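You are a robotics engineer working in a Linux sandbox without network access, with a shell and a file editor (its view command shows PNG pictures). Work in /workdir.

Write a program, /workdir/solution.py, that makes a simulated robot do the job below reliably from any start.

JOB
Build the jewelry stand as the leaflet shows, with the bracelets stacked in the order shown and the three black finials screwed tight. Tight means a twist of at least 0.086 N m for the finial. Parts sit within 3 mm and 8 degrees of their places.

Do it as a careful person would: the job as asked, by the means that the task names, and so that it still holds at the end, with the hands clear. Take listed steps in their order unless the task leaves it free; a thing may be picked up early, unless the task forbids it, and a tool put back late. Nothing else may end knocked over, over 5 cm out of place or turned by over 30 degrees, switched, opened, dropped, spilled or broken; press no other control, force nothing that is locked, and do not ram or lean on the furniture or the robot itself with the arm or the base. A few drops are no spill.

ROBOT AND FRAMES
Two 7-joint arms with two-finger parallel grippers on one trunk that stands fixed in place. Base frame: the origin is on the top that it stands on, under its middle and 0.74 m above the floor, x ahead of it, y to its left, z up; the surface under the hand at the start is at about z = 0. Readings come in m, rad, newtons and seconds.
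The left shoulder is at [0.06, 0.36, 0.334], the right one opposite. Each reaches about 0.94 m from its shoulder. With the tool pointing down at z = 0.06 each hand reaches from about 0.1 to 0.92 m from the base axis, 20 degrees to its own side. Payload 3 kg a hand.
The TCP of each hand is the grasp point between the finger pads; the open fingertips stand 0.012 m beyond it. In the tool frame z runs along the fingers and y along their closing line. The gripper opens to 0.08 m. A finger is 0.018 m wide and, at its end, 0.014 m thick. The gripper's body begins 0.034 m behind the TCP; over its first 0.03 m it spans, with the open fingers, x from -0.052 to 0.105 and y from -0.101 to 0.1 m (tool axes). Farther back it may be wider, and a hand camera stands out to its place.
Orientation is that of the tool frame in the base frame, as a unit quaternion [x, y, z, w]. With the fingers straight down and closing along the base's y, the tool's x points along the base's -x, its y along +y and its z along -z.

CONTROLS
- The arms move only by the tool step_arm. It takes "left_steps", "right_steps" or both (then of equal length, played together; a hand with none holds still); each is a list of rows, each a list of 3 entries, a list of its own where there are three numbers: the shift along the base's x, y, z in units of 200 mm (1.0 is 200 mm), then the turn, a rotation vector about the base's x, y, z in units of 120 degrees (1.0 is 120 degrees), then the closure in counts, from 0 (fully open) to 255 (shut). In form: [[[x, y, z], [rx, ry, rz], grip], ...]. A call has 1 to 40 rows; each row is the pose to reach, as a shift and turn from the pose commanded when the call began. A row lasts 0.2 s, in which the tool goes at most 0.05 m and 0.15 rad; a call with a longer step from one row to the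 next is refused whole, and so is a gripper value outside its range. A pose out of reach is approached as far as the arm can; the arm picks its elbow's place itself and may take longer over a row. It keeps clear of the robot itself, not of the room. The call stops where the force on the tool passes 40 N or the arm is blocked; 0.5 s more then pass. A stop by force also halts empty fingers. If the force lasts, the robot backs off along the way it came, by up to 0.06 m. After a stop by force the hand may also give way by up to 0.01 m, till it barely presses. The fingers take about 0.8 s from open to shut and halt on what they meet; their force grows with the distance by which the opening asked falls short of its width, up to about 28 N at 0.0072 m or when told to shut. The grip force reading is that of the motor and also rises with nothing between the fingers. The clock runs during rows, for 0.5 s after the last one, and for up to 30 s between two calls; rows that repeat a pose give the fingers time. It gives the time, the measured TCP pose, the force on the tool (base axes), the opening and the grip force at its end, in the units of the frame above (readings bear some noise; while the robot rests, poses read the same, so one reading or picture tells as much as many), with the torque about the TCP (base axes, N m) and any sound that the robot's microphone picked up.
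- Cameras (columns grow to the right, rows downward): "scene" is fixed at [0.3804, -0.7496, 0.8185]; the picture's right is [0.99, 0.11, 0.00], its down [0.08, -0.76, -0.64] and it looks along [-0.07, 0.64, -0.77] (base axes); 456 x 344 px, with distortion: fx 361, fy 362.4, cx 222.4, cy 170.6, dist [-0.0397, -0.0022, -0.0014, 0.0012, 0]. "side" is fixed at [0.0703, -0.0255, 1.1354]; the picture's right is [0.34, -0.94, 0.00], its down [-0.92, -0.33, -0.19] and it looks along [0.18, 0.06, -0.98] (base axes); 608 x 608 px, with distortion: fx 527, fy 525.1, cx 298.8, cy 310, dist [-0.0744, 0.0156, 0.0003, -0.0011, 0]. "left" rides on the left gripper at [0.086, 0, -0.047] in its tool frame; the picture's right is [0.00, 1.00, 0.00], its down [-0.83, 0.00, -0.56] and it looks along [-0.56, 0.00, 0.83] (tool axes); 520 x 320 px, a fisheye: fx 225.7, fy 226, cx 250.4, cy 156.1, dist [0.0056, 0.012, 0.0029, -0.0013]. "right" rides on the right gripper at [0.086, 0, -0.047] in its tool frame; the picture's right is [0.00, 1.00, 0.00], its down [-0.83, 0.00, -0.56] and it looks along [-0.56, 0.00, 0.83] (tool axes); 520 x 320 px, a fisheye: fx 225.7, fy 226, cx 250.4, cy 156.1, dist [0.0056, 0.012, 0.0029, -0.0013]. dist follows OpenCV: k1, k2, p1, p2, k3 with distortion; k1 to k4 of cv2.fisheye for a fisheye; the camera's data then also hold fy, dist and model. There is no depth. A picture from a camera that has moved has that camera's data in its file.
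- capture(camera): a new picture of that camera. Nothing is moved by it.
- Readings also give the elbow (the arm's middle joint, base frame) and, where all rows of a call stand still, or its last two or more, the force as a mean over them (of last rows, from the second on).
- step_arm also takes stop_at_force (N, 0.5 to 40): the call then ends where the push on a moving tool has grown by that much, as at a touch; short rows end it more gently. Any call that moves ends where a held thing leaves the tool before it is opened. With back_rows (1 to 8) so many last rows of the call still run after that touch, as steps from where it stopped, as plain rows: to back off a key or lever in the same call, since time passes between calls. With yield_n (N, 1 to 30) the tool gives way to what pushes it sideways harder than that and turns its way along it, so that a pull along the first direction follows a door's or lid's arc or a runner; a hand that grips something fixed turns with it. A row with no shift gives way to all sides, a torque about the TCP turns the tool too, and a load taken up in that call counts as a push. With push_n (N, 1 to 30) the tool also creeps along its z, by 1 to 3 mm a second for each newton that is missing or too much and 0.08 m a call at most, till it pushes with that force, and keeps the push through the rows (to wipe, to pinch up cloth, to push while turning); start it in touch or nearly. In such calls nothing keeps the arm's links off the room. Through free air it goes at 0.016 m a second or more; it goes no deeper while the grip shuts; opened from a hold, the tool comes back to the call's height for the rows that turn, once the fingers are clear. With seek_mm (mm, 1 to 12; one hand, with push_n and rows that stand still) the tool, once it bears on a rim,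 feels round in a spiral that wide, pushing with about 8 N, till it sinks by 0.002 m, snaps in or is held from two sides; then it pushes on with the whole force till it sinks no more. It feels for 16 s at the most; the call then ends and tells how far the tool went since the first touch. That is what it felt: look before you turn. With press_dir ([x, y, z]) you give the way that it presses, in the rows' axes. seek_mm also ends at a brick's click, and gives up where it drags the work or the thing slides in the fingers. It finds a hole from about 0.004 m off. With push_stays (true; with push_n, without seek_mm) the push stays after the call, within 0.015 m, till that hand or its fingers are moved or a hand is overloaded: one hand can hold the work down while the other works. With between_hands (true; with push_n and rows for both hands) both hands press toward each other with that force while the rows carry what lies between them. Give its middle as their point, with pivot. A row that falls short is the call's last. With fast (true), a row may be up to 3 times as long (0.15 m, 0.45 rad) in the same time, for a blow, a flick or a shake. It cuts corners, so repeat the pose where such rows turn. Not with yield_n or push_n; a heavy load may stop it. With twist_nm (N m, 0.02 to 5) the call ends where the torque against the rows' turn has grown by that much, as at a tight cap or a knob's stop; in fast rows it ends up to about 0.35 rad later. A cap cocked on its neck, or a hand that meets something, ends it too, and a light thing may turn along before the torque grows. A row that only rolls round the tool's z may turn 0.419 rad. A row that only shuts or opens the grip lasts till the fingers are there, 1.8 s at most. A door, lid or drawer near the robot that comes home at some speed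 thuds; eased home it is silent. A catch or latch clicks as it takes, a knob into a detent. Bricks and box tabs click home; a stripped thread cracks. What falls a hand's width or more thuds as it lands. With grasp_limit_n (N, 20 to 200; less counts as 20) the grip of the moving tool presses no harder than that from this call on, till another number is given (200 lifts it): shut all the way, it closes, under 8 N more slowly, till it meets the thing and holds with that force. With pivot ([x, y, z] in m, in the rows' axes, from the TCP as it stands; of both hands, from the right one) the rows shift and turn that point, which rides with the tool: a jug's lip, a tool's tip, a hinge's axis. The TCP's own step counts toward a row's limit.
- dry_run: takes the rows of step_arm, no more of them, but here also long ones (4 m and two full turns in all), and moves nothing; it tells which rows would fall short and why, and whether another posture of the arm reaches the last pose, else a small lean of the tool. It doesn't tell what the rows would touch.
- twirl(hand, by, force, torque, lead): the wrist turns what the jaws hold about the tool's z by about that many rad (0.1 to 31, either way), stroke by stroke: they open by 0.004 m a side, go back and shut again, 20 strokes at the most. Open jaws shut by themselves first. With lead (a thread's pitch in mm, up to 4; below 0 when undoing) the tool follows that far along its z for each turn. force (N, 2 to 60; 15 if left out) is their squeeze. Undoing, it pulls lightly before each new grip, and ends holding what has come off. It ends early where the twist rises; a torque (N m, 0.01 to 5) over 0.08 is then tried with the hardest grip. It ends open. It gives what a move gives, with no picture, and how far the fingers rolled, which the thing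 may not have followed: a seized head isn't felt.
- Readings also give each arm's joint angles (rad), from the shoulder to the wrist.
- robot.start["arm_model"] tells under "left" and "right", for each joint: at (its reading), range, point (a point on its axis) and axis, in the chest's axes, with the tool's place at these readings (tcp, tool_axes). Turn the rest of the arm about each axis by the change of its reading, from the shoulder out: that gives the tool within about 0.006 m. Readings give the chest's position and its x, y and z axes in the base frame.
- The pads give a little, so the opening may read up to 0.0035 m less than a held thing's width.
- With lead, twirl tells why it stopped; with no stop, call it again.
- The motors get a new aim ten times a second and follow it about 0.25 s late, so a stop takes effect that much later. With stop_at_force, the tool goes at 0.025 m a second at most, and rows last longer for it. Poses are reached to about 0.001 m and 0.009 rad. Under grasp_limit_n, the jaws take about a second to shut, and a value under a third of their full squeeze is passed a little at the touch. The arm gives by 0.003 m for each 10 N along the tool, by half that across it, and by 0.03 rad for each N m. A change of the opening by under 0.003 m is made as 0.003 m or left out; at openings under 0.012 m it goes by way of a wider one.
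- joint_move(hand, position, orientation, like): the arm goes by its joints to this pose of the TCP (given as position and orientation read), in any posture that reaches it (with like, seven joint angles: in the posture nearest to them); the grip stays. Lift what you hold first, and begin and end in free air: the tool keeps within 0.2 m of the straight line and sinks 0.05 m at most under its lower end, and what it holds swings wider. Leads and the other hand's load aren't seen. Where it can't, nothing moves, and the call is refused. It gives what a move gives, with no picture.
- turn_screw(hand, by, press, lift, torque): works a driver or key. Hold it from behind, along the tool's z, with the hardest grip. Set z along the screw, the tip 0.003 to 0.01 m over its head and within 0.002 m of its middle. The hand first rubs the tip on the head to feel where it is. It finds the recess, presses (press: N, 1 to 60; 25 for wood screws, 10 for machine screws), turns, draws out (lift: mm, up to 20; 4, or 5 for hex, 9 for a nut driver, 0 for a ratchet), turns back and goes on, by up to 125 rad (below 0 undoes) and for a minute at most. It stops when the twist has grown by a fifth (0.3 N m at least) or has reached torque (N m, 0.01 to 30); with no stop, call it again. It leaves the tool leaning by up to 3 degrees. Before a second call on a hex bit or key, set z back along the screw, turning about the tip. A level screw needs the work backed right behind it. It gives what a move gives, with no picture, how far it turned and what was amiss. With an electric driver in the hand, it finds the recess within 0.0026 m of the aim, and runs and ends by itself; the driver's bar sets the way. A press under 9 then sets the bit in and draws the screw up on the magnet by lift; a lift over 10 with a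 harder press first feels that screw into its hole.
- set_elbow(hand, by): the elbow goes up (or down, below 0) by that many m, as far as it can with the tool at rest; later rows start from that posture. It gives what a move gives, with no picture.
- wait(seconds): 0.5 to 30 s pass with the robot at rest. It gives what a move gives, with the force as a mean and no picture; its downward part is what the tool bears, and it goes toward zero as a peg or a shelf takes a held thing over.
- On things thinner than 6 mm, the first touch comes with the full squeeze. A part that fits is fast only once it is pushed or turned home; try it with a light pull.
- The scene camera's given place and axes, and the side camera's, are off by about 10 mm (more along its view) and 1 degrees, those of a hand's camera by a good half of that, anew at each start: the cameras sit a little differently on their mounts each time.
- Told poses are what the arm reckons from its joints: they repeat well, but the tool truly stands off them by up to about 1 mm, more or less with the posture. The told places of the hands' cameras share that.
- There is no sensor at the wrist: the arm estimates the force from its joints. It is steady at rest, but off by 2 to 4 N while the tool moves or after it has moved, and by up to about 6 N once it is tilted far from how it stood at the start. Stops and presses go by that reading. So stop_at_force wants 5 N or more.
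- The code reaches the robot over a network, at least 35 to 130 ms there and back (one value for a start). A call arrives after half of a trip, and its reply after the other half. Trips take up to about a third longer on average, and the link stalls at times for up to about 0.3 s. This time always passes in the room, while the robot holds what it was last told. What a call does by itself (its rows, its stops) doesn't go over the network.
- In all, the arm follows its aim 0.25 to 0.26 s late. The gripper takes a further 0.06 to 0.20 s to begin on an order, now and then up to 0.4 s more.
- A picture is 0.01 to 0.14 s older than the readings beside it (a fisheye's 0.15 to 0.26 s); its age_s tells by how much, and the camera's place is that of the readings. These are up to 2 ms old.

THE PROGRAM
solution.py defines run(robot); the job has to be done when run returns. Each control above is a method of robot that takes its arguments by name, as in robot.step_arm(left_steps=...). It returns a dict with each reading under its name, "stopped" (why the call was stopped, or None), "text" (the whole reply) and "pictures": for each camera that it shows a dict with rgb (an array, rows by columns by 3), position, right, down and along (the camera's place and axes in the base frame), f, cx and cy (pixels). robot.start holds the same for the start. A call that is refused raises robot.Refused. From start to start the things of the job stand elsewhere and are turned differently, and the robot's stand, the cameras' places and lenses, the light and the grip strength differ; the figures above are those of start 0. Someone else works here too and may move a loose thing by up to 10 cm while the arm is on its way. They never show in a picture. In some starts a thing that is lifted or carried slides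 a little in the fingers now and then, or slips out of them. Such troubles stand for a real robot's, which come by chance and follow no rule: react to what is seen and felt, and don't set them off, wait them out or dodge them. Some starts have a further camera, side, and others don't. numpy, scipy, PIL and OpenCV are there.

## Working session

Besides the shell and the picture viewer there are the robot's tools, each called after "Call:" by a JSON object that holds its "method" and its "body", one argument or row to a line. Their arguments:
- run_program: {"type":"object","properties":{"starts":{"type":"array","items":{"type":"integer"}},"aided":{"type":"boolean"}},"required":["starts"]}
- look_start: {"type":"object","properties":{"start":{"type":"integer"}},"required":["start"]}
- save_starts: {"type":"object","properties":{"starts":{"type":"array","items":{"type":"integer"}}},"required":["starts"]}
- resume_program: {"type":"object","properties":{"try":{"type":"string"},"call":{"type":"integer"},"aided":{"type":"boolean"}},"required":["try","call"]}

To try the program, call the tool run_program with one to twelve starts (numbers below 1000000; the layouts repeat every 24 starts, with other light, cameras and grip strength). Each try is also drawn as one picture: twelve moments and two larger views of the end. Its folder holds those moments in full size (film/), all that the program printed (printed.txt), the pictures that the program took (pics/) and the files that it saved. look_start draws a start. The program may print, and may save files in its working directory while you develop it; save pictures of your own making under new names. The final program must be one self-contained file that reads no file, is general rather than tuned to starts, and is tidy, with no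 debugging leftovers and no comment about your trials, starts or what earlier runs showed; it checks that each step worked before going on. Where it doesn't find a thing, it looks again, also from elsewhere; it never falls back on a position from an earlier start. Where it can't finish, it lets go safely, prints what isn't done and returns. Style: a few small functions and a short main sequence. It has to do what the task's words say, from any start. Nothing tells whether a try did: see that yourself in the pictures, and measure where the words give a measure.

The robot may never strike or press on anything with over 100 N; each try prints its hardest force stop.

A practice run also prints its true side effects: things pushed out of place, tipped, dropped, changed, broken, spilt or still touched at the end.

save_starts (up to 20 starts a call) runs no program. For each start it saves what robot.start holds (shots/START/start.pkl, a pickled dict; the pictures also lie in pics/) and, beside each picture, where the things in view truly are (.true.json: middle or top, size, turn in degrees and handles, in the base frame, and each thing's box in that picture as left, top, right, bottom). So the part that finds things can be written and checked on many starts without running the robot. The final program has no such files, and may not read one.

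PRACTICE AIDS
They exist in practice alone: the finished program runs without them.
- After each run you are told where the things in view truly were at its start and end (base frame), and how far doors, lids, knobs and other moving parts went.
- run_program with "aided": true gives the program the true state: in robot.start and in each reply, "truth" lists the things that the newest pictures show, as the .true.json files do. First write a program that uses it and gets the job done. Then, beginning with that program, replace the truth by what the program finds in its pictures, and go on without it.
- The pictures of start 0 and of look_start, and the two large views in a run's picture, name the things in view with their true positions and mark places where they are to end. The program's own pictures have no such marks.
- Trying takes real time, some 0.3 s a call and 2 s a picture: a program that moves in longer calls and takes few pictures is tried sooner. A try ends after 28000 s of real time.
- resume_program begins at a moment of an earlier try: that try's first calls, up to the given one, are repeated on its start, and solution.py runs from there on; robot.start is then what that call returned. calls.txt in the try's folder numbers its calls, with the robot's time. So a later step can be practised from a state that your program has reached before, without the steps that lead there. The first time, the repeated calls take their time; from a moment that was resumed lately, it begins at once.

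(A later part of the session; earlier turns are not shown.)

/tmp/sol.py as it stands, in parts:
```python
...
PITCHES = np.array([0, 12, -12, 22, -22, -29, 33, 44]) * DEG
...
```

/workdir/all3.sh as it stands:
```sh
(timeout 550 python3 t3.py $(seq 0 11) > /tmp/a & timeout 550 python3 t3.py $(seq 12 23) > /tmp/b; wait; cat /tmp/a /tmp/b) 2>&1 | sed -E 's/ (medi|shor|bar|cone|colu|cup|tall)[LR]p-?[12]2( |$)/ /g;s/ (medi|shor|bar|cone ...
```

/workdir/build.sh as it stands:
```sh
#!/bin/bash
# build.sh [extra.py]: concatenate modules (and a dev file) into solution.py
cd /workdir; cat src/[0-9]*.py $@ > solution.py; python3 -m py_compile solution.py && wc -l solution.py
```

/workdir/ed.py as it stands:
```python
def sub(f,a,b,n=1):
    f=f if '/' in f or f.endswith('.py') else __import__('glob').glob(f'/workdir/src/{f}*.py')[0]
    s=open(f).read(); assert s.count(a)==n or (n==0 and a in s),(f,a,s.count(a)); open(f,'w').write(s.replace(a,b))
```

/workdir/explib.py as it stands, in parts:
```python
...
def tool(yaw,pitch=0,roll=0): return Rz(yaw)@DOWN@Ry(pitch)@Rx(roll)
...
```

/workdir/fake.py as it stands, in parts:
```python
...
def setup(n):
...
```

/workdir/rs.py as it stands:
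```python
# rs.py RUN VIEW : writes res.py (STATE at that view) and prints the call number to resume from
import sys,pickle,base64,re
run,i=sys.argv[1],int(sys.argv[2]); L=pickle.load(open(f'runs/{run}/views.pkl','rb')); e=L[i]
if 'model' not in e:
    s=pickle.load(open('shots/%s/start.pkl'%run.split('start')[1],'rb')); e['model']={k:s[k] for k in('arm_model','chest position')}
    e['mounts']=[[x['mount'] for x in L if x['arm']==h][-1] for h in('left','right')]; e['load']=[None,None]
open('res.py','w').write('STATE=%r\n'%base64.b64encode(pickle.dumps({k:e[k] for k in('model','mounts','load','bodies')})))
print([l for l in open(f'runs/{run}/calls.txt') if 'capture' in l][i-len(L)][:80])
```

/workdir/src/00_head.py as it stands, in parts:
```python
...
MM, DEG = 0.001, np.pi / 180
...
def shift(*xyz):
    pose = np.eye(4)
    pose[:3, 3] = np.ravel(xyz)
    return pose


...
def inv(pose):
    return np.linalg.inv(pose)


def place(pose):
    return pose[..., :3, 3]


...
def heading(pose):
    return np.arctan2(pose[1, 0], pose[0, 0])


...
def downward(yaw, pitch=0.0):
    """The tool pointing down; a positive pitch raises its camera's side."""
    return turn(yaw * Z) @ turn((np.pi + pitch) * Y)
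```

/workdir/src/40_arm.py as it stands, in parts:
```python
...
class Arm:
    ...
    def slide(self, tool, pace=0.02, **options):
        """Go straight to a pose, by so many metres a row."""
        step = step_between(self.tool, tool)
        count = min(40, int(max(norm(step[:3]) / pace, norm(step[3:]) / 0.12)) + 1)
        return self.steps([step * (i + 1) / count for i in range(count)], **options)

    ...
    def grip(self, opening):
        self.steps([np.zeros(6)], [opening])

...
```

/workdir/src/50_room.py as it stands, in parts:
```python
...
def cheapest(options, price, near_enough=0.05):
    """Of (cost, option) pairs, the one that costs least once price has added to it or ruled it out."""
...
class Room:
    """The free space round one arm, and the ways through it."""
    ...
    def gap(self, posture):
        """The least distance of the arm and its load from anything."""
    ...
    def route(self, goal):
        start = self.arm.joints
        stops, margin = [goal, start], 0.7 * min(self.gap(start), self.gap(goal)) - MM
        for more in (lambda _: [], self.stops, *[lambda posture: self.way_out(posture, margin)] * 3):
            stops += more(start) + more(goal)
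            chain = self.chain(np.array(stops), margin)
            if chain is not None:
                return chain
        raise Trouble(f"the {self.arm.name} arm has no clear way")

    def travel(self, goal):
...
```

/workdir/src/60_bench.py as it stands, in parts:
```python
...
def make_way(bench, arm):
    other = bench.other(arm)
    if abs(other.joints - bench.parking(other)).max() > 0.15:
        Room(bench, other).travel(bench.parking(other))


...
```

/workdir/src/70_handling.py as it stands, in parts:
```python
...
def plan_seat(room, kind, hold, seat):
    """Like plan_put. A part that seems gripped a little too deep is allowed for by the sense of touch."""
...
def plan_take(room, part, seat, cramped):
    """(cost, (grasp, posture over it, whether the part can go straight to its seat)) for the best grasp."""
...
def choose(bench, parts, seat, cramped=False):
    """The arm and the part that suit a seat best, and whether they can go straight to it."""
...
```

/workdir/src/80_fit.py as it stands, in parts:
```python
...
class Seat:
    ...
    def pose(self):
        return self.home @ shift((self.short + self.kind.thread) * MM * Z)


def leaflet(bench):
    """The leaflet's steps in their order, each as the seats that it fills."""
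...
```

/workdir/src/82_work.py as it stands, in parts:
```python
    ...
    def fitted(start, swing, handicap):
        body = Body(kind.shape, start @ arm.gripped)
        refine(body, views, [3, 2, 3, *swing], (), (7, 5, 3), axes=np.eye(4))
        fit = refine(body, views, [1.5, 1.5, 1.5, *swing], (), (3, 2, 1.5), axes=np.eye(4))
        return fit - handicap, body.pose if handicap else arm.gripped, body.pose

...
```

```bash
cd /workdir && cat src/70_handling.py src/80_fit.py
```

```text
# ------------------------------------------------------------------ taking and putting down

DETOUR = 6.0  # the cost of putting a part down once more on its way
DEEPER = 3 * MM  # how much lower the hand grips a finial to screw it down
TIPPING = 0.05  # the opening with which a bar is tipped over
PITCHES = np.array([0, 12, -12, 22, -22, -29, 33, 44]) * DEG


@dataclass
class Grasp:
    cost: float
    tool: np.ndarray
    hover: np.ndarray
    hold: np.ndarray
    opening: float
    exact: bool


def handles(part):
    """(cost, spot, yaw, skew) for the places to pinch a part; the pinch turns it by the skew."""
    kind, pose = part.kind, part.pose
    along = pose[:3, 0 if kind.turns == 2 or lean(pose) < 12 * DEG else 2]
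    yaw = np.arctan2(along[1], along[0])
    if kind.turns == 2:
        for off, skew, k in product((0, 0.026, -0.026, 0.05, -0.05), np.array([0, 20, -20, 40, -40, 55, -55]) * DEG, range(2)):
            spot = carried(pose, np.array([off, 0, 0.005])) + (kind.grip * MM - 0.005) * Z * (lean(pose) < 1)
            yield 40 * abs(off) + 4 * abs(skew), spot, yaw + k * np.pi + skew, skew
    else:
        spot = carried(pose, kind.grip * MM * Z) if lean(pose) < 12 * DEG or kind.turns == 4 else part.middle
        for k in range(kind.turns):
            angle = 2 * np.pi * k / kind.turns
            across = abs(np.sin(lean(pose)) * np.sin(angle))
            if across < 0.45:
                yield 6 * across, spot, yaw + angle, 0


def grasp_at(bench, part, handle, pitch, variation=np.zeros(5)):
    """The way to take a part by a handle with the fingers closing level, if they get a hold there."""
    (cost, spot, yaw, skew), kind = handle, part.kind
    aside, up, turned, tipped, slant = variation * [0.012 if kind.turns == 2 else 0.006, 0.012, 0.17, 0.1, 0.6]
    skew, pitch = skew + turned * (kind.turns != ROUND), pitch + tipped
    tool = shift(spot + abs(up) * (kind.turns != 2) * Z) @ downward(yaw + turned, pitch) @ shift(aside * X)
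    x, y, _ = carried(inv(tool), part.skin).T
    sides = np.percentile(y[abs(x) <= max(0.012, abs(x).min())], [0, 100])
    tool, opening = tool @ shift(sides.mean() * Y), min(WIDE, np.ptp(sides) + 0.01)
    squeezed = shift(place(tool)) @ turn(skew * Z) @ shift(-place(tool)) @ part.pose
    tips = carried(tool, np.array(list(product((-0.01, 0, 0.01), np.linspace(-1, 1, 19) * (opening / 2 + 0.016), [0.012]))))
    raised = max(0, (bench.ground(tips) - tips[:, 2]).max() + 1.6 * MM)
    tool = shift(raised * Z) @ tool
    held, palm = carried(inv(tool) @ squeezed, kind.shape.skin), hand_boxes(WIDE)[:len(HAND_BOXES), :, None]
    bite = 0.012 - held[abs(held[:, 0]) < 0.008, 2].min(initial=1)
    if bite < 5 * MM or ((held > palm[:, 0]) & (held < palm[:, 1])).all(-1).any():
        return None
    back = unit((-tool[:3, 2] if abs(pitch) > 20 * DEG else Z) + slant * tool[:3, 0]) if kind.turns != 4 else Z
    exact = (kind.turns == 4 or lean(part.pose) < (0.5 if kind.small else 12) * DEG) and not (kind.turns == 2 and (cost or aside))
    cost += 4 * abs(pitch) + 150 * raised + 3 * ramp(bite, 8 * MM, 5 * MM) + norm(variation) + DETOUR * (not exact)
    return Grasp(cost + bench.whim * CHANCE.random(), tool, shift(0.055 * back) @ tool, inv(tool) @ squeezed, opening, exact)


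def lifting_gap(room, part, grasp):
    """The room that a part has to spare while it is pinched and lifted."""
    wedged = min(3 * MM, 0.7 * room.body_gap(part))
    return min(room.body_gap(Body(part.shape, (grasp.tool + share * (grasp.hover - grasp.tool)) @ grasp.hold))
               - (wedged if share < 1 else 5 * MM) for share in np.linspace(0, 1, 5))


def grasps(room, part, cramped):
    """The regular grasps on a part or, where it is cramped, variations bred to leave the hand more room."""
    def rated(way, variation):
        grasp = grasp_at(room.bench, part, *way, variation)
        if not (grasp and cramped):
            return -1, way, variation, grasp
        gap = min(room.hand_gap(grasp.tool + share * (grasp.hover - grasp.tool), grasp.opening, True) - share * 3.5 * MM
                  for share in (0, 0.5, 1))
        gap = min(gap, 2 * MM + 3 * lifting_gap(room, part, grasp))
        return gap - (gap > -0.015 and room.posture_for(grasp.hover, grasp.tool)[1] is None), way, variation, grasp

    pool = [rated(way, np.zeros(5)) for way in product(handles(part), PITCHES)]
    for count in (40, 20, 10, 10, 10) * cramped:
        pool = sorted(pool, key=lambda entry: -entry[0])[:count]
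        pool += [rated(way, CHANCE.normal(variation, 0.1 + count / 80).clip(-1, 1))
                 for _, way, variation, _ in pool * (160 // count)]
    return [(grasp.cost, grasp) for *_, grasp in pool if grasp]


def approach(room, tool, hover, opening):
    """(cost, posture) for hovering so that the hand can go straight in to a pose."""
    gap = room.hand_gap(tool, opening, True)
    for share in (0.2, 0.55):
        gap = min(gap, room.hand_gap(tool + share * (hover - tool), opening, True)) if gap > 1.5 * MM else 0
    if gap < 1.5 * MM or room.hand_gap(hover, opening) < 5 * MM:
        return RULED_OUT
    strain, posture = room.posture_for(hover, tool)
    return strain + 1.5 * ramp(gap, 12 * MM, 0), posture


def widest_stroke(room, posture, tool):
    """How far the hand can turn to and fro about a finial that it has put on."""
    linkage, tool = room.arm.linkage, shift(-DEEPER * Z) @ tool
    posture = linkage.followed(posture, tool, 2)[-1]
    for stroke in (1.5, 1.0, 0.6):
        passed = np.concatenate([linkage.followed(posture, nudged(tool, spin(side * (stroke / 2 + 0.1))), 4)
                                 for side in (1, -1)])
        if (linkage.slack(passed).min() > 0.03 and room.link_gaps(passed).min() > 5 * MM
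                and all(room.hand_gap(swept, 0.033) > 2 * MM for swept in linkage.frames(passed)[2])):
            return stroke
    return 0


def plan_put(room, kind, hold, poses, rise, screwing=False):
    """(cost, (pose, posture)) for bringing a held part down to the best of these poses."""
    def price(pose):
        tool = pose @ inv(hold)
        cost, posture = approach(room, tool, shift(rise * Z) @ tool, min(WIDE, (kind.width + 10) * MM))
        if screwing and posture is not None:
            stroke = widest_stroke(room, posture, tool)
            cost += 3 * (1.5 - stroke) if stroke else np.inf
        return cost, (pose, posture)

    def twist(tool):
        return 1 + unit(place(tool) - room.arm.linkage.shoulder)[:2] @ tool[:2, 0]

    return cheapest([(0.5 * twist(pose @ inv(hold)) + room.bench.whim * CHANCE.random(), pose) for pose in poses], price)


def ways_round(kind, pose):
    return [pose @ turn(2 * np.pi * k / kind.turns * Z) for k in range(kind.turns)]


def plan_seat(room, kind, hold, seat):
    """Like plan_put. A part that seems gripped a little too deep is allowed for by the sense of touch."""
    hold = hold @ shift(-np.clip(kind.grip * MM - inv(hold)[2, 3], 0, 4 * MM) * Z)
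    poses = ways_round(kind, seat.pose @ turn(-heading(inv(hold)) * (kind.turns == ROUND) * Z))
    if kind.thread:
        poses = [pose for pose in poses if abs((pose @ inv(hold))[:3, 1] @ seat.pose[:3, 0]) < 0.55]
    return plan_put(room, kind, hold, poses, (kind.entry - seat.short + 25) * MM, kind.thread > 0)


def resting(kind, hold):
    """The turn of a held part that leaves it as nearly upright as the hand can near the table."""
    poses = [downward(0, pitch) @ hold for pitch in np.arange(PITCHES.min(), PITCHES.max() + DEG / 2, DEG)]
    return min(poses, key=lambda pose: abs(pose[2, 0]) if kind.turns == 2 else lean(pose))


def plan_take(room, part, seat, cramped):
    """(cost, (grasp, posture over it, whether the part can go straight to its seat)) for the best grasp."""
    fitting = {}

    def price(grasp):
        cost, posture = approach(room, grasp.tool, grasp.hover, grasp.opening)
        if posture is None or lifting_gap(room, part, grasp) < 0:
            return RULED_OUT
        pitch = tuple(grasp.hold[[0, 2], 2].round(1))
        if grasp.exact and pitch not in fitting:
            fitting[pitch] = plan_seat(room, part.kind, grasp.hold, seat)[0]
        if grasp.exact and fitting[pitch] < DETOUR:
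            return cost + fitting[pitch], (grasp, posture, True)
        topple = 10 * lean(resting(part.kind, grasp.hold)) * (part.kind.turns != 2)
        return cost + DETOUR * (grasp.exact + part.moves) + topple, (grasp, posture, False)

    return cheapest(grasps(room, part, cramped), price)


def plan_tip(room, bar):
    """(tool, posture over it, push) for tipping a rolled bar with a fingertip. Off the mat it would only slide."""
    way = unit(np.cross(bar.pose[:3, 0], Z))
    way *= -1 if way @ bar.pose[:3, 2] > 0 else 1
    fallen, hub = Body(BAR, shift(0.016 * way) @ bar.pose), carried(bar.pose, BAR.solids[0].skin)
    ground = room.bench.ground(np.r_[bar.skin, fallen.skin])
    if abs(ground - MAT_TOP * MM).max() > MM or room.body_gap(fallen) < 5 * MM:
        return None
    start = np.r_[hub.mean(0)[:2], ground[0] + 0.016] + (TIPPING / 2 - 3 * MM + ((hub - hub.mean(0)) @ way).min()) * way
    push = 0.018 * way + 0.015 * Z

    def price(tool):
        cost, posture = approach(room, tool, shift(0.055 * Z) @ tool, TIPPING)
        return (cost, (tool, posture, push)) if room.hand_gap(shift(push) @ tool, TIPPING) > 3 * MM else RULED_OUT

    return cheapest([(0, shift(start) @ downward(heading(bar.pose) + yaw)) for yaw in (0, np.pi)], price)[1]


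def stretch(arm, point):
    reach = norm((point - arm.linkage.shoulder)[:2])
    return 3 * reach + 25 * max(0, reach - 0.62)


def choose(bench, parts, seat, cramped=False):
    """The arm and the part that suit a seat best, and whether they can go straight to it."""
    def price(pair):
        arm, part = pair
        cost, plan = plan_take(Room(bench, arm, part, parked=True), part, seat, cramped)
        return cost, plan and (arm, part, plan[2])

    return cheapest([(2 * stretch(arm, part.middle) + stretch(arm, place(seat.pose)), (arm, part))
                     for arm, part in product(bench.arms, parts)], price)[1]


def free_spots(room, kind, hold):
    """(cost, poses) for the level, free spots near the arm where a held part could be put down."""
    bench, rest = room.bench, resting(kind, hold)
    rest[:3, 3] = 0
    rest = rest @ shift(-kind.shape.middle)
    hand = carried(rest @ inv(hold), hand_corners(WIDE))
    rest = shift(-min(carried(rest, kind.shape.skin)[:, 2].min(), hand[:, 2].min() - 1.2 * MM) * Z) @ rest
    for x, y in product(np.arange(-0.1, 0.11, 0.025), np.arange(-0.55, 0.56, 0.025)):
        spot = carried(bench.mat.pose, np.array([x, y, 0]))
        spot[2] = bench.ground(spot)
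        reach, gap = norm((spot - room.arm.linkage.shoulder)[:2]), room.tree.query(spot)[0]
        if 0.3 < reach < 0.78 and gap > kind.width * MM / 2 + 0.018 and spot[2] < 0.01:
            yield (stretch(room.arm, spot) + 3 * ramp(gap - kind.shape.radius, 0.06, -0.03) + 2 * (spot[2] == 0)
                   + bench.whim * CHANCE.random(), [shift(spot) @ turn(k * np.pi / 6 * Z) @ rest for k in range(12)])


def plan_rest(room, kind, hold, seat):
    """(pose, posture) for putting a held part down where a hand can take it to its seat."""
    def roomy(pose):
        part = Part(kind, pose)
        return (room.bench.level_under(part, 0.008 + 0.014 * (lean(pose) > 0.2)) and room.body_gap(part) > 0.018
                and (not part.rolled or plan_tip(room, part)))

    def price(poses):
        cost, plan = plan_put(room, kind, hold, filter(roomy, poses), 0.04)
        onward = plan and choose(room.bench, [Part(kind, room.bench.upright(Part(kind, plan[0])))], seat)
        return cost + DETOUR * (not (onward and onward[2])), plan

    plan = cheapest(free_spots(room, kind, hold), price, 1.0)[1]
    if plan is None:
        raise Trouble(f"there is no free spot for the {kind.name}")
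    return plan


# ------------------------------------------------------------------ the leaflet

@dataclass
class Seat:
    """Where a kind of part belongs, as a spot (mm) on the body that carries it."""
    kind: Kind
    carrier: Body
    spot: tuple
    short: float = 0  # how far over its place the part is let go

    @property
    def home(self):
        return self.carrier.pose @ shift(np.multiply(self.spot, MM))

    @property
    def pose(self):
        return self.home @ shift((self.short + self.kind.thread) * MM * Z)


def leaflet(bench):
    """The leaflet's steps in their order, each as the seats that it fills."""
    def fitted(name):
        return next(part for part in bench.fitted if part.kind.name == name)

    yield [*(Seat(KINDS["cone"], bench.base, (*peg, MARBLE_TOP)) for peg in CONE_PEGS),
           Seat(KINDS["column"], bench.base, (*COLUMN_PEG, MARBLE_TOP)),
           Seat(KINDS["cup"], bench.base, (*RECESS, MARBLE_TOP - 6))]
    for level, colour in enumerate(BRACELET_ORDER):
        yield [Seat(KINDS[f"{colour} bracelet"], bench.base, (*COLUMN_PEG, MARBLE_TOP + 16 * level), max(0, 22 - 16 * level))]
    for size, socket in SOCKETS.items():
        yield [Seat(KINDS[f"{size} post"], bench.base, (*socket, MARBLE_TOP))]
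    for (name, depth), size in product((("bar", 19), ("finial", 9)), sorted(POST_LENGTHS, key=POST_LENGTHS.get)):
        yield [Seat(KINDS[name], fitted(f"{size} post"), (0, 0, POST_LENGTHS[size] - depth))]
```

```bash
cd /workdir && cat src/82_work.py dev.py e3.py
```

```text
# ------------------------------------------------------------------ the moves

TIGHT = 0.086  # N m
THREAD = 6.2 * 2 * np.pi  # the turn that takes a finial down its stud
UNITS = np.array([MM] * 3 + [DEG] * 3)


def fit_hold(arm, views):
    """Make sure that the part is still held, and fit how it sits in the fingers, in which it may have slid."""
    def fitted(start, swing, handicap):
        body = Body(kind.shape, start @ arm.gripped)
        refine(body, views, [3, 2, 3, *swing], (), (7, 5, 3), axes=np.eye(4))
        fit = refine(body, views, [1.5, 1.5, 1.5, *swing], (), (3, 2, 1.5), axes=np.eye(4))
        return fit - handicap, body.pose if handicap else arm.gripped, body.pose

    kind = arm.load.kind
    if arm.opening < arm.pinch - 5 * MM:
        arm.load = None
        raise Trouble(f"the {kind.name} slipped out of the fingers")
    if kind.small:
        return
    index, old = views[0].index, arm.gripped
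    views = [View(arm, view.picture, np.eye(4), view.opening) for view in views]
    fits = [fitted(shift(-slid * MM * arm.tool[2, :3]), [0.3, 0.7, 0.3], 0.06 * bool(slid))
            for slid in np.arange(0, kind.grip / 6 + 1, 3)]
    fits += [fitted(turn(swung * DEG * Y), [3 if kind.width > 50 else 0.3, 3, 0.3], 0.2) for swung in range(-18, 19, 6)]
    fit, arm.gripped, arm.hold = max(fits, key=lambda f: f[0])
    arm.load.pose = arm.tool @ arm.hold
    print("  hold v%d fit %.2f alt %.2f w %.1f" % (index, fits[0][0], max(f[0] for f in fits[1:]), arm.opening / MM), step_between(old, arm.hold) / UNITS, "SLID" * int(fit > fits[0][0]))


def hover_over(bench, arm, part, posture, opening):
    """Go to a posture over a loose part and make sure that it has not been moved meanwhile."""
    arm.grip(opening)
    Room(bench, arm).travel(posture)
    seen, others = Body(part.shape, part.pose), bench.besides(part)
    view = arm.look()
    fit = refine(seen, [view], [1, 1, 0.1, 0.1, 0.1, 0.1], (), (2, 2, 1.5), others)
    print("  hover v%d fit %.2f col %.2f" % (view.index, fit, coloured(part.skin, part.shape.colour, [view], others)), (seen.middle - part.middle) / MM, "pitch %.0f" % (np.arcsin(arm.tool[2, 0]) / DEG))
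    if fit < 0.25:
        raise Trouble(f"the {part.kind.name} has moved")


def take(bench, arm, part, seat):
    """Pick a loose part up. Tells whether it is held so that it can go straight to its seat."""
    room = Room(bench, arm, part)
    plan = plan_take(room, part, seat, False)[1] or plan_take(room, part, seat, True)[1]
    if plan is None:
        raise Trouble(f"the {part.kind.name} cannot be gripped where it lies")
    grasp, posture, direct = plan
    hover_over(bench, arm, part, posture, grasp.opening)
    touched = arm.slide(grasp.tool, 4 * MM, stop_at_force=12)["stopped"]
    if norm(place(arm.tool) - place(grasp.tool)) > (3 if touched or direct else 7) * MM:
        raise Trouble(f"the fingers met something on their way down to the {part.kind.name}")
    arm.grip(0)
    print("  gripped", step_between(grasp.tool, arm.tool) / UNITS, arm.force, arm.opening, direct)
    arm.pinch = arm.opening
    if not 6 * MM < arm.pinch < grasp.opening - 2 * MM:
        raise Trouble(f"the fingers missed the {part.kind.name}")
    hold = grasp.hold if arm.pinch < (part.kind.width + 2) * MM else inv(grasp.tool) @ part.pose
    strayed = step_between(np.eye(4), inv(arm.tool) @ grasp.tool) * [1, 0, 1, 0, 1, 0]  # the pads undo the rest
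    arm.load = part
    arm.gripped = arm.hold = nudged(np.eye(4), strayed) @ hold
    arm.slide(grasp.hover, 6 * MM, stop_at_force=15)
    fit_hold(arm, [arm.look()])
    return direct


def let_go(arm):
    """Open the fingers if they are shut, and go back to where the hand last hovered."""
    arm.load = None
    if arm.closure == 255:
        arm.grip(min(WIDE, arm.opening + 0.011))
    arm.slide(arm.hover, 8 * MM)


def set_down(bench, arm, seat):
    """Put the held part down on a free spot, from where it can be taken better."""
    part, room = arm.load, Room(bench, arm)
    pose, posture = plan_rest(room, part.kind, arm.hold, seat)
    tool = pose @ inv(arm.hold)
    room.travel(posture)
    fit_hold(arm, [arm.look()])
    r = arm.slide(shift(-MM * Z) @ tool, 2 * MM, stop_at_force=7)
    print("  set down", part.middle / MM, "lean %.0f" % (lean(part.pose) / DEG), (arm.tool - tool)[2, 3] / MM, r["stopped"] and r["stopped"][:30])
    let_go(arm)
    part.moves += 1
    if lean(part.pose) < 0.6:
        part.pose = bench.upright(part)


def tip_over(bench, arm, bar):
    """Push a bar on by a quarter turn. Tells whether it lay where that can be done."""
    plan = plan_tip(Room(bench, arm, bar), bar)
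    if plan:
        tool, posture, push = plan
        hover_over(bench, arm, bar, posture, TIPPING)
        if not arm.slide(tool, 4 * MM, stop_at_force=12)["stopped"]:
            arm.slide(shift(push) @ tool, (4 + 8 * bench.whim) * MM)
            bar.pose = shift(push * [1, 1, 0]) @ bench.upright(bar)
        let_go(arm)
    return bool(plan)


def lower(arm, goal, pace):
    """Bring the held part in line with a pose, and then down to it or till it touches."""
    step = step_between(arm.load.pose, goal)
    if norm(step[3:]) > 0.8 * DEG:
        step = step_between(arm.tool, goal @ inv(arm.hold))
    else:
        step[3:] = 0
    lined_up = int(max(norm(step[:2]) / 0.005, norm(step[3:]) / 0.04)) + 1
    down = min(40 - lined_up, int(abs(step[2]) / pace) + 1)
    steps = [step * [1, 1, 0, 1, 1, 1] * k / lined_up for k in range(1, lined_up)]
    return arm.steps(steps + [step * [1, 1, (k + 1) / down, 1, 1, 1] for k in range(down)], stop_at_force=7)


def seat_offset(bench, seat, views):
    """How well the views show a seat's carrier, and how far off its reckoned place they have the seat."""
    carrier = Body(seat.carrier.shape, seat.carrier.pose)
    doubt = [2, 2, 1, *LEVEL[1:], 0.2] if carrier.shape is BASE else [2, 2, *LEVEL, 1]
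    fit = refine(carrier, views, doubt, (), (6, 4, 3, 2, 1.5), bench.besides(seat.carrier))
    offset = place(carrier.pose @ inv(seat.carrier.pose) @ seat.home - seat.home)
    print("  carrier fit %.2f" % fit, offset / MM, "v%d" % views[0].index)
    return fit, offset - (0.4 * offset).clip(-0.7 * MM, 0.7 * MM)


def take_aim(bench, arm, seat):
    """Hover over a seat and view it from both sides of the held part. Gives the pose that the part must reach."""
    room, views = Room(bench, arm), []
    plan = plan_seat(room, seat.kind, arm.hold, seat)[1]
    if plan is None:
        return None
    room.travel(plan[1])
    for side in (1, -1):
        for aside, down in ((20, 10), (20, 0), (10, 0), (0, 0)):
            tool = shift(-down * MM * Z) @ arm.hover @ shift(side * aside * MM * Y)
            if room.gap(arm.linkage.followed(arm.joints, tool, 2)[-1]) > 6 * MM:
                break
        arm.slide(tool, 0.01)
        views.append(arm.look())
    fit_hold(arm, views)
    fit, offset = seat_offset(bench, seat, views)
    if fit < 0.25:
        raise Trouble(f"the seat of the {seat.kind.name} is not where it was")
    return shift(offset) @ plan[0]


def peck(arm, seat, goal):
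    """Lower the held part to a pose or till it touches. Gives the height (mm) that is left."""
    kind = seat.kind
    lower(arm, shift((kind.snug - kind.thread + 6) * MM * Z) @ goal, 3 * MM)
    r = lower(arm, shift(-4 * MM * (not seat.short) * Z) @ goal, 1.2 * MM)
    print("  peck left %.1f" % ((arm.load.pose - goal)[2, 3] / MM), arm.force, bool(r["stopped"]), step_between(goal, arm.load.pose) / UNITS)
    return (arm.load.pose - goal)[2, 3] / MM


def put_in(bench, arm, seat):
    """Bring the held part into its seat, feeling round for it if need be. Tells whether that could be done."""
    def back_off(height):
        arm.slide(shift(height * MM * Z) @ arm.tool, 3 * MM)

    kind = seat.kind
    for ring in (1.2, 2.2):
        goal = take_aim(bench, arm, seat)
        if goal is None:
            return False
        lower(arm, shift((kind.entry + 10 - seat.short) * MM * Z) @ goal, 3 * MM)
        entered = kind.snug / 2 + 1.5
        if kind.thread:  # a finial that has caught must not be lifted again, so first feel where the stud ends
            entered = peck(arm, seat, shift(6 * MM * arm.tool[:3, 1]) @ goal) - 2
            back_off(6)
        for aside in [0 * X] + [turn(angle * Z)[:3, 0] for angle in np.arange(0, 6, 1.5 / ring)]:
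            left = peck(arm, seat, shift(ring * MM * aside) @ goal)
            if left < entered:
                arm.hover = shift((arm.hover - arm.tool)[2, 3] * Z) @ arm.tool
                return True
            back_off(6 + max(0, kind.snug - kind.thread - left))
        arm.slide(arm.hover, 5 * MM)
    return False


def screw_tight(bench, arm):
    """Turn the finial in short strokes, which keep the fingers off the next bar, till it bears the twist."""
    finial, arm.load, wide = arm.load, None, arm.opening + 7 * MM
    pitch = np.arcsin(arm.tool[2, 0]) * (abs(arm.tool[2, 0]) > 0.1)
    middle = downward(heading(arm.tool) + np.pi, pitch)
    middle[:3, 3] = place(finial.pose) + (finial.kind.grip * MM - DEEPER) * Z
    stroke = widest_stroke(Room(bench, arm, finial), arm.joints, shift(DEEPER * Z) @ middle) or 0.6
    angles = np.r_[np.linspace(0, stroke, int(stroke / (0.14 if pitch else 0.38)) + 2), stroke]
    to_and_fro, openings = [spin(angle) for angle in np.r_[angles, stroke - angles]], np.repeat([wide, 0], len(angles))
    turned = borne = 0
    arm.grip(wide)
    while borne < 2 and turned < 2.2 * THREAD:
        if turned == 0 or reply["stopped"]:
            arm.slide(nudged(middle, spin(-stroke / 2)))
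        count = int(np.clip((THREAD - turned) / stroke + 1, 1, 40 // len(to_and_fro)))
        reply = arm.steps(to_and_fro * count, list(openings) * count)
        turned, held = turned + count * stroke, arm.twist
        arm.grip(wide)
        borne = borne + 1 if turned > THREAD and held - arm.twist > 1.2 * TIGHT else 0
        print("%.2f" % (held - arm.twist), end="* " if turned > THREAD else " ")
    print("screw", stroke, "%.2f" % pitch)
    arm.slide(middle)
    return borne == 2


def square_up(bench, bar):
    """Screwing drags a bar round within its play; a pinch on one of its arms turns it back in line."""
    def price(option):
        room, tool = option
        cost, posture = approach(room, tool, shift(0.045 * Z) @ tool, 0.034)
        return cost, (room.arm, tool, posture)

    rooms = [Room(bench, arm, bar, parked=True) for arm in bench.arms]
    plan = cheapest([(stretch(room.arm, bar.middle) + 4 * abs(pitch),
                      (room, bar.pose @ shift(off, 0, 0.012) @ downward(yaw, pitch)))
                     for room, off, yaw, pitch in product(rooms, (0.035, -0.035), (0, np.pi), PITCHES)], price)[1]
    if plan is None:
        raise Trouble("a bar is out of reach")
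    arm, tool, posture = plan
    make_way(bench, arm)
    arm.grip(0.034)
    Room(bench, arm).travel(posture)
    arm.look(); print("  before", tr(lambda t: norm((t["centre"] - bar.middle)[:2]) < 0.009))
    if not arm.slide(tool, 3 * MM, stop_at_force=9)["stopped"]:
        arm.grip(0)
    in_line = 7 * MM < arm.opening < 10.5 * MM
    print("  pinch", arm.opening, arm.force)
    let_go(arm)
    arm.look(); print("  after", tr(lambda t: norm((t["centre"] - bar.middle)[:2]) < 0.009))
    if not in_line:
        raise Trouble("a bar does not come in line with the base")


def seated(bench, arm, seat, part):
    """Whether the part shows in its place, from where the hand is or else from where nothing hides it."""
    def shown(views):
        home = shift(seat_offset(bench, seat, views)[1]) @ seat.home
        seen = Body(part.shape, home)
        fit = refine(seen, views, [3, 3, 0.7 + seat.kind.thread, 1, 1, 5], (), (6, 4, 3, 2, 1.5), bench.besides(part))
        print("  seated v%d fit %.2f" % (views[0].index, fit), step_between(home, seen.pose) / UNITS, tr(lambda t: norm(t["centre"] - seen.middle) < 0.009))
        return fit > 0.3 and norm(place(seen.pose - home)) < 6 * MM

    return shown([arm.look()]) or shown(look_closely(bench, arm, part))


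def advance(bench, seat):
    """Bring a part to a seat, or into a better position for that. Tells whether the seat is filled."""
    kind, direct = seat.kind, True
    arm = next((arm for arm in bench.arms if arm.load), None)
    if arm is None:
        parts = [part for part in bench.loose if part.kind is kind]
        choice = choose(bench, parts, seat) or choose(bench, parts, seat, cramped=True)
        if choice is None:
            bench.forget(*parts)
            raise Trouble(f"no {kind.name} is in sight and within reach")
        arm, part, _ = choice
        print(kind.name, arm.name, part.middle / MM)
        make_way(bench, arm)
        inspect(bench, arm, part)
        if part.rolled and tip_over(bench, arm, part):
            return False
        direct = take(bench, arm, part, seat)
    part = arm.load
    make_way(bench, arm)
    if not (direct and put_in(bench, arm, seat)):
        set_down(bench, arm, seat)
        return False
    tight = kind.thread and screw_tight(bench, arm)
    let_go(arm)
    part.pose = seat.home
    if not (tight or seated(bench, arm, seat, part)):
        raise Trouble(f"the {kind.name} does not sit in its place")
    if kind.thread and not tight:
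        print(f"Not done: the finial on the {seat.carrier.kind.name} did not come tight.")
    bench.loose.remove(part)
    bench.fitted.append(part)
    return True


def recover(bench):
    """Get the hands clear, and find the loose parts anew."""
    for arm in bench.arms:
        if arm.load:
            arm.slide(arm.hover, 4 * MM)
        else:
            let_go(arm)
    views = look_around(bench)
    follow_base(bench, views)
    take_stock(bench, views)


def fill(bench, seats):
    """Fill the seats of one step; one that gives trouble waits till the others have had their turn."""
    bench.whim, troubled = 0, False
    for _ in range(8 + 3 * len(seats)):
        try:
            if troubled:
                recover(bench)
            troubled = False
            if advance(bench, seats[0]):
                seats.pop(0)
        except Trouble as trouble:
            print(f"Trying again: {trouble}.")
            bench.whim, troubled = bench.whim + 0.7, True
            if not any(arm.load for arm in bench.arms):
                seats.append(seats.pop(0))
        if not seats:
            return
    raise Trouble(f"the {seats[0].kind.name} could not be fitted")


# ---- dev wrapper: saves views, logs calls
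import pickle,time,traceback
np.set_printoptions(precision=2,suppress=True,linewidth=170)
LOG=[]; TAG=['']; TRUTH=[None]
def _look(self):
    self.call("wait", seconds=0.5); r=self.robot.capture(camera=self.name); p=r["pictures"][self.name]
    TRUTH[0]=r.get('truth')
    q=dict(p); q['rgb']=cv2.imencode('.png',np.uint8(p['rgb']))[1]
    LOG.append(dict(arm=self.name,picture=q,tool=self.tool,opening=self.opening,mount=self.mount,tag=TAG[0],truth=r.get('truth'),hold=self.hold,mounts=[a.mount for a in B[0].arms],model=MODEL[0],load=[(B[0].loose.index(a.load),a.hold,a.gripped,a.pinch,a.hover) if a.load in B[0].loose else None for a in B[0].arms],joints=[a.joints for a in B[0].arms],bodies=[(getattr(getattr(b,'kind',0),'name','base' if b.shape is BASE else 'mat' if b.shape is MAT else 'leaflet'),b.pose,b in B[0].fitted) for b in [B[0].mat,B[0].base]+B[0].leaflets+B[0].loose+B[0].fitted if b]))
    v=View(self,p,self.tool,self.opening); v.index=len(LOG)-1
    return v
Arm.look=_look; B=[]
_init=Bench.__init__
MODEL=[0]
def _i(self,robot): MODEL[0]={k:robot.start[k] for k in('arm_model','chest position')}; _init(self,robot); B.append(self)
Bench.__init__=_i
_swing=Arm.swing
def _s(self,q):
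    a=self.joints
    try: return _swing(self,q)
    except Trouble: print('!!swing',self.name,a,q,B[0].other(self).joints); raise
Arm.swing=_s
_call=Arm.call
def _c(self,control,**k):
    r=_call(self,control,**k); t=said(r)
    if any(w in t for w in('thud','crack','sound','heard','out of reach','left the','40 N','blocked','slip')): print('  ##',self.name,control,'t%.0f v%d'%(r['time_s'],len(LOG)),t)
    return r
Arm.call=_c
def wrap(main):
    def run(robot):
        t=time.time()
        try: main(robot)
        except Exception: print(traceback.format_exc())
        pickle.dump(LOG,open('views.pkl','wb')); print('real %.0f s cpu %.0f s views %d'%(time.time()-t,time.process_time(),len(LOG))); print(' '*3000)
    return run
def restore(robot):
    """rebuild the bench from STATE (see rs.py)"""
    import base64
    e=pickle.loads(base64.b64decode(STATE)); st=dict(robot.wait(seconds=0.5)); st.update(e['model'])
    st['pictures']={h:dict(right=X,down=Y,along=Z,position=X) for h in('left','right')}
    class R: pass
    r=R(); r.start=st; b=Bench(r)
    for a,m in zip(b.arms,e['mounts']): a.robot=robot; a.mount=m; a.closure=int(255*(1-min(1,a.opening/WIDE)))
    for n,pose,f in e['bodies']:
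        if n=='mat': b.mat=Body(MAT,pose)
        elif n=='leaflet': b.leaflets.append(Body(LEAFLET,pose))
        elif n=='base': b.base=Body(BASE,pose)
        else: (b.fitted if f else b.loose).append(Part(KINDS[n],pose))
    for a,l in zip(b.arms,e['load']):
        if l: a.load=b.loose[l[0]]; a.hold,a.gripped,a.pinch,a.hover=l[1:]; a.closure=255
    return b
def said(r): return ' | '.join(l for l in r['text'].split('\n') if not l.startswith(('left_','right_','time_s','chest')))[:400]
def tr(f=lambda t:True):
    T=TRUTH[0] or []; T=T if isinstance(T,list) else T['things']
    return ' '.join('%s(%d,%d,%d y%d t%d)'%(t['name'].split()[-1],*np.round(np.array(t['centre'])*1000),t['yaw'],t['tilt']) for t in T if f(t))
@wrap
def run(robot):
    bench=Bench(robot); TAG[0]='cal'; get_bearings(bench)
    for seats in leaflet(bench):
        TAG[0]=seats[0].kind.name; fill(bench,seats)
    for bar in [p for p in bench.fitted if p.kind.name=='bar']: square_up(bench,bar)
    for a in bench.arms: make_way(bench,a)
    print('DONE')
```

```bash
cd /workdir && ./build.sh dev.py e3.py && cat t3.py && cat fake.py && ./all3.sh | cut -c1-260
```

```text
1719 solution.py
from fake import *
import io,contextlib,off
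for n in map(int,sys.argv[1:]):
    r,b=setup(n); t=time.time(); out=[]
    for seat in (s for step in leaflet(b) for s in step):
        k=seat.kind; ps=[p for p in b.loose if p.kind is k]
        if not ps: continue
        p=ps[0]; o=k.name[:4]; arm=b.arms[0]
        try:
          with contextlib.redirect_stdout(io.StringIO()):
            for i in range(4):
                arm,p,_=choose(b,ps,seat) or choose(b,ps,seat,True) or Room(b,arm).travel(None); o+=arm.name[0].upper(); make_way(b,arm)
                g,q,direct=plan_take(Room(b,arm,p),p,seat,False)[1] or plan_take(Room(b,arm,p),p,seat,True)[1] or Room(b,arm).travel(None); arm.grip(g.opening); Room(b,arm).travel(q); arm.slide(g.tool); arm.load,arm.hold=p,g.hold; arm.grip(k.width*MM); arm.slide(g.hover)
                pit=round(np.arcsin(g.tool[2,0])/DEG); o+=('p%d'%pit if pit else '')+('o%d'%(g.hold[0,3]*1000) if k.name=='bar' and abs(g.hold[0,3])>.012 else '')+('w%d'%(g.opening*1000) if g.opening>(k.width+14)*MM else '')
                room=Room(b,arm)
                pose,q=plan_seat(room,k,g.hold,seat)[1] if direct else plan_rest(room,k,g.hold,seat)
                room.travel(q); h=arm.tool; arm.slide(pose@inv(g.hold)); arm.load=None; arm.grip(min(.08,k.width*MM+.01)); arm.slide(h)
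                if direct: break
                o+='[%d,%d l%d]'%(*p.middle[:2]*1000,lean(p.pose)/DEG); p.pose=b.upright(p); p.moves+=1
        except Trouble as e: o+=' !!%s %s load %s gap %.1f'%(e,p.middle*1000,bool(arm.load),Room(b,arm).gap(arm.joints)*1000); arm.load=None
        p.pose=seat.home; b.loose.remove(p); b.fitted.append(p)
        if len(o)>5: out.append(o)
    print(n,'sim %.0f cpu %.0f'%(r.t,time.time()-t),*out,flush=True)
# kinematic stand-in for the robot, for planning tests
from off import *
import json
class Fake:
    class Refused(Exception): pass
    def __init__(s,n):
        s.start=pickle.load(open(f'/workdir/shots/{n}/start.pkl','rb')); s.L={h:Linkage(s.start['arm_model'][h],s.start['chest position']) for h in('left','right')}
        s.q={h:np.array(s.start[h+'_joint angles']) for h in s.L}; s.w={h:.08 for h in s.L}; s.t=0; s.n=0; s.minw=0
    def rep(s):
        r={'stopped':None,'text':''}; s.n+=1
        for h in s.L:
            T=s.L[h].frames(s.q[h])[2][0]; r.update({h+'_position':place(T),h+'_orientation':Rotation.from_matrix(T[:3,:3]).as_quat(),h+'_joint angles':s.q[h],h+'_ft_force':[0,0,0],h+'_wrist_torque':[0,0,0],h+'_gripper_width':s.w[h]})
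        return r
    def wait(s,seconds): s.t+=seconds; return s.rep()
    def capture(s,camera): return s.start
    def joint_move(s,hand,position,orientation,like): s.t+=1+1.28*abs(like-s.q[hand]).max(); s.q[hand]=np.array(like); return s.rep()
    def step_arm(s,**k):
        for h in s.L:
            T=s.L[h].frames(s.q[h])[2][0]
            for a,b,g in k.get(h+'_steps',[]):
                s.q[h]=s.L[h].followed(s.q[h],nudged(T,np.r_[np.multiply(a,.2),np.multiply(b,120*DEG)]),1)[-1]; s.w[h]=max(s.minw,.08*(1-g/255)); s.t+=.2
                if s.L[h].slack(s.q[h])<0: print('!! joint limit',h)
        s.t+=.5; return s.rep()
def truth(n):
    T={}
    for f in glob.glob(f'/workdir/shots/{n}/pics/*.true.json'):
        for t in json.load(open(f))['things']: T[(t['name'],tuple(t['centre']))]=t
    return list(T.values())
def setup(n):
    r=Fake(n); b=Bench(r); cols=list(BRACELET_ORDER)
    for t in truth(n):
        nm=t['name']; R=turn(t['yaw']*DEG*Z); c=np.array(t['centre'])
        if nm=='marble base': b.base=Body(BASE,shift(c)@R@shift(-BASE.middle)); continue
        k=KINDS[cols.pop()+' bracelet' if nm=='resin bracelet' else nm.replace('brass ','') if 'post' in nm else nm.split()[-1]]
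        if k.name=='tall post': b.mat=Body(MAT,shift(c[0]-.085,c[1]-.255,0))
        if t['tilt']>12: R=R@turn(t['tilt']*DEG*X)
        p=Part(k,shift(c)@R@shift(-k.shape.middle)); b.loose.append(p)
    b.leaflets=[Body(LEAFLET,b.mat.pose@shift(.163,[-50,22,51,-10,-5,40,50,20,-10,-50,41,128,30,0,0,-13,-70,0,10,0,-50,20,0,0][n]*MM,0))]
    for a in b.arms:
        a.slide(shift(-0.02, 0, 0.38 - a.tool[2, 3]) @ a.tool, 0.04); a.slide(shift(0.37, a.tool[1, 3], 0.36) @ downward(0, 34 * DEG), 0.04)
    return r,bbash: ./all3.sh: Permission denied
```

```bash
cd /workdir && bash all3.sh | cut -c1-260
```

```text
0 sim 308 cpu 38 coneLp-29 yellLp-12 tealRp44 barLp22o21[380,300 l90]L barRp12w33[355,-424 l0]Rp-12 finiLp44 finiR[355,-300 l0]Rp-12
1 sim 263 cpu 68 red Rp-12 yellLp-12 tealRp33 barRo-47w33[355,-424 l0]Rp-12 barLp45o23w41[355,300 l89]Lp12 finiLp12
2 sim 286 cpu 40 coneLp-29 tealRp22 barLp44[380,300 l90]L finiRp-12 finiR[355,-300 l0]Rp-12
3 sim 252 cpu 34 red Rp-12 yellRp12 tealRp33 barRo50[355,-300 l0]Rp-12
4 sim 256 cpu 85 coneRp7 red Rp-12 yellLp12 tealRp44 barLp33 barLo-49[255,-224 l0]L finiLp33
5 sim 258 cpu 32 red Rp-12 yellLp-12 tealRp33 barLp44 barR[380,-349 l22]Rp12 finiLp12
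6 sim 280 cpu 52 red Rp12 yellLp-12 tealRp22 barLp22 barLo-49[205,-149 l0]L finiL[405,200 l0]R finiLp-29[205,-124 l0]Rp12
7 sim 267 cpu 44 coneLp-29 yellLp-12 tealRp33 barLp12[255,-249 l89]L barLo25[255,-249 l0]L finiLp12
8 sim 270 cpu 65 coneLp33 coluLp33 red Rp-12 yellRp-12 tealL[230,-49 l0]Lp33 barLp44o-12 finiLp12
9 sim 256 cpu 42 red Rp12 tealRp44 barLp12w42[355,300 l0]Lp-12 finiLp22 finiLp44
12 sim 275 cpu 43 red Rp22[380,-375 l0]Rp12 tealLp-29 barRw44[381,-350 l17]Rp12 finiLp12 finiR[355,-300 l14]Rp-12
13 sim 244 cpu 42 yellLp12 tealLp12 barLp22 barLp33o14[256,-224 l35]L finiLp12
14 sim 239 cpu 45 yellRp12 tealRp33 barLp44w37[280,-199 l15]L finiLp12
15 sim 278 cpu 45 red Rp12 yellLp-12 tealRp44 barR[380,-349 l26]R barRp44o23[355,-424 l0]Rp-12 finiLp33 finiLp-12[355,300 l34]Lp12
16 sim 273 cpu 38 yellLp12 tealRp44 barLp44[283,-209 l90]L barLo47w33[258,-209 l0]L finiLp22[358,414 l6]Lp12
17 sim 241 cpu 36 yellLp12 tealRp-22 barLp-22 finiLp44
18 sim 279 cpu 40 yellLp12 tealLp12 barLo49[255,-124 l0]L barLp44o17w53[255,-124 l0]L finiLp44[330,524 l0]L
19 sim 249 cpu 34 yellLp-12 tealLp-29 barLp33 barRo25[356,-299 l0]Rp-12 finiLp22 finiLp44
20 sim 227 cpu 54 coneL !!the left arm has no clear way [402. 371.  35.] load False gap 12.5 yellLp12 tealLp12 barLp-29 finiLp22 finiLp44
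21 sim 255 cpu 39 yellLp12 tealLp12 barLp33 barL[255,-124 l21]L finiLp12
22 sim 235 cpu 34 red Rp-12 tealRp33 barLp44 finiLp22
23 sim 258 cpu 70 yellLp12 tealRp44 barLp44 barLp-29o-31[230,-249 l0]L finiRp-12 finiRp-12
```

```bash
cd /workdir && (timeout 280 python3 t3.py 10 > /tmp/a & timeout 280 python3 t3.py 11 20 > /tmp/b; wait; cat /tmp/a /tmp/b) | cut -c1-400
```

```text
10 sim 260 cpu 82 red Rp12 yellRp33[350,-273 l0]Rp12 tealRp33 barLp22 barLp33w50[225,-223 l0]L barLp11o57[225,-223 l0]L finiRp22
11 sim 235 cpu 43 coneRp12 coneRp12 cupRp12 yellRp-29[405,-349 l0]Rp-12 tealRp22 mediLp22 barRp22 finiLp12
20 sim 227 cpu 49 coneLp22 coneL !!the left arm has no clear way [402. 371.  35.] load False gap 12.5 coluLp12 yellLp12 tealLp12 shorLp12 barLp-29 finiLp22 finiLp44
```

```bash
cd /workdir && cat > t7.py <<'E'
from fake import *
r,b=setup(20)
seats=next(leaflet(b))
for seat in seats[:2]:
    k=seat.kind; ps=[p for p in b.loose if p.kind is k]
    arm,p,_=choose(b,ps,seat) or choose(b,ps,seat,True); make_way(b,arm)
    g,q,direct=plan_take(Room(b,arm,p),p,seat,False)[1] or plan_take(Room(b,arm,p),p,seat,True)[1]
    arm.grip(g.opening); room=Room(b,arm)
    print(arm.name,p.middle,q,'gap goal',room.gap(q),'pitch',np.arcsin(g.tool[2,0])/DEG,heading(g.tool)/DEG,place(g.hover),arm.joints,room.gap(arm.joints))
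    for i in range(4):
        t=time.time()
        try: print(room.route(q),time.time()-t)
        except Trouble as e: print(e,time.time()-t)
    try: room.travel(q)
    except Trouble: break
    arm.slide(g.tool); arm.load,arm.hold=p,g.hold; arm.grip(k.width*MM); arm.slide(g.hover)
    room=Room(b,arm); pose,q=plan_seat(room,k,g.hold,seat)[1]; room.travel(q); h=arm.tool; arm.slide(pose@inv(g.hold)); arm.load=None; arm.grip(.04); arm.slide(h)
    p.pose=seat.home; b.loose.remove(p); b.fitted.append(p)
print([(p.kind.name,(p.middle*1000).round()) for p in b.loose],b.mat.middle)
E
python3 t7.py
```

```text
left [0.4 0.3 0. ] [-0.2  0.   0.4  2.8 -1.1  0.5 -0.7] gap goal 0.02080482244491577 pitch 21.999999999999996 72.0 [0.4 0.3 0.1] [-0.5 -0.3  0.1  2.3 -0.2  1.7 -0.3] 0.03
[[-0.1 -0.   0.4  2.4 -0.5  0.8 -1.2]
 [-0.2  0.   0.4  2.8 -1.1  0.5 -0.7]] 0.25825047492980957
[[-0.1 -0.   0.4  2.4 -0.5  0.8 -1.2]
 [-0.2  0.   0.4  2.8 -1.1  0.5 -0.7]] 0.27346110343933105
[[-0.1 -0.   0.4  2.4 -0.5  0.8 -1.2]
 [-0.2  0.   0.4  2.8 -1.1  0.5 -0.7]] 0.2592461109161377
[[-0.1 -0.   0.4  2.4 -0.5  0.8 -1.2]
 [-0.2  0.   0.4  2.8 -1.1  0.5 -0.7]] 0.23180532455444336
left [0.4 0.4 0. ] [ 0.   0.1 -0.2  3.  -0.4 -0.1 -2.9] gap goal 0.007871880196034908 pitch 11.999999999999984 -1.0000000000000213 [0.4 0.4 0.1] [ 0.6  0.1  0.   2.7 -0.1  0.7 -0.1] 0.012540829367935658
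[[ 0.6  0.1  0.   2.5 -0.1  1.  -0.1]
 [ 0.  -0.3 -0.1  3.  -0.3  0.4 -2.8]
 [ 0.   0.1 -0.2  3.  -0.4 -0.1 -2.9]] 2.301456928253174
[[ 0.6 -0.1  0.   2.4 -0.   1.2 -0.1]
 [-0.1  0.   0.1  3.  -0.7  0.  -2.4]
 [ 0.   0.1 -0.2  3.  -0.4 -0.1 -2.9]] 2.0317814350128174
[[ 0.7  0.   0.   2.8 -0.   0.8 -0. ]
 [-0.1 -0.1  0.2  3.  -0.6  0.1 -2.4]
 [ 0.   0.1 -0.2  3.  -0.4 -0.1 -2.9]] 1.6442897319793701
the left arm has no clear way 8.330659627914429
[('column', array([471., -10.,  42.])), ('teal bracelet', array([ 269., -170.,   14.])), ('yellow bracelet', array([286., -65.,  14.])), ('red bracelet', array([ 438., -161.,   14.])), ('cone', array([402., 371.,  35.])), ('cup', array([462., 126.,  15.])), ('tall post', array([441., 405., 111.])), ('bar', array([309., 549.,  15.])), ('medium post', array([441., 460.,  91.])), ('bar', array([306., 390.,  23.])), ('short post', array([441., 350.,  71.])), ('bar', array([493., 528.,  15.])), ('finial', array([204., 461.,  12.])), ('finial', array([227., 604.,  12.]))] [0.4 0.2 0. ]
```

```bash
cd /workdir && ls shots/20/pics/
```

```text
000_left.json
000_left.png
000_left.true.json
000_right.json
000_right.png
000_right.true.json
000_scene.json
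000_scene.png
000_scene.true.json
000_side.json
000_side.png
000_side.true.json
```

```bash
cd /workdir && cat ed.py && python3 - <<'E'
from ed import *
sub('70','''    return cheapest([(0, shift(start) @ downward(heading(bar.pose) + yaw)) for yaw in (0, np.pi)], price)[1]''','''    return cheapest([(4 * abs(pitch), shift(start) @ downward(heading(bar.pose) + yaw, pitch))
                     for yaw, pitch in product((0, np.pi), PITCHES[:3])], price)[1]''')
sub('50','margin)] * 3):','margin)] * 5):')
E
./build.sh dev.py e3.py && python3 t3.py 0 2 | cut -c1-300
```

```text
def sub(f,a,b,n=1):
    f=f if '/' in f or f.endswith('.py') else __import__('glob').glob(f'/workdir/src/{f}*.py')[0]
    s=open(f).read(); assert s.count(a)==n or (n==0 and a in s),(f,a,s.count(a)); open(f,'w').write(s.replace(a,b))
1720 solution.py
0 sim 307 cpu 41 coneLp-29 yellLp-12 tealRp44 mediLp22 barLp22o21[355,300 l89]Lp12 barRp12w33[355,-424 l0]Rp-12 finiLp44 finiR[355,-300 l0]Rp-12
2 sim 284 cpu 44 coneLp-29 tealRp22 mediLp22 barLp12 barLp12 barLp44[355,300 l90]Lp12 finiRp-12 finiR[355,-300 l0]Rp-12
```

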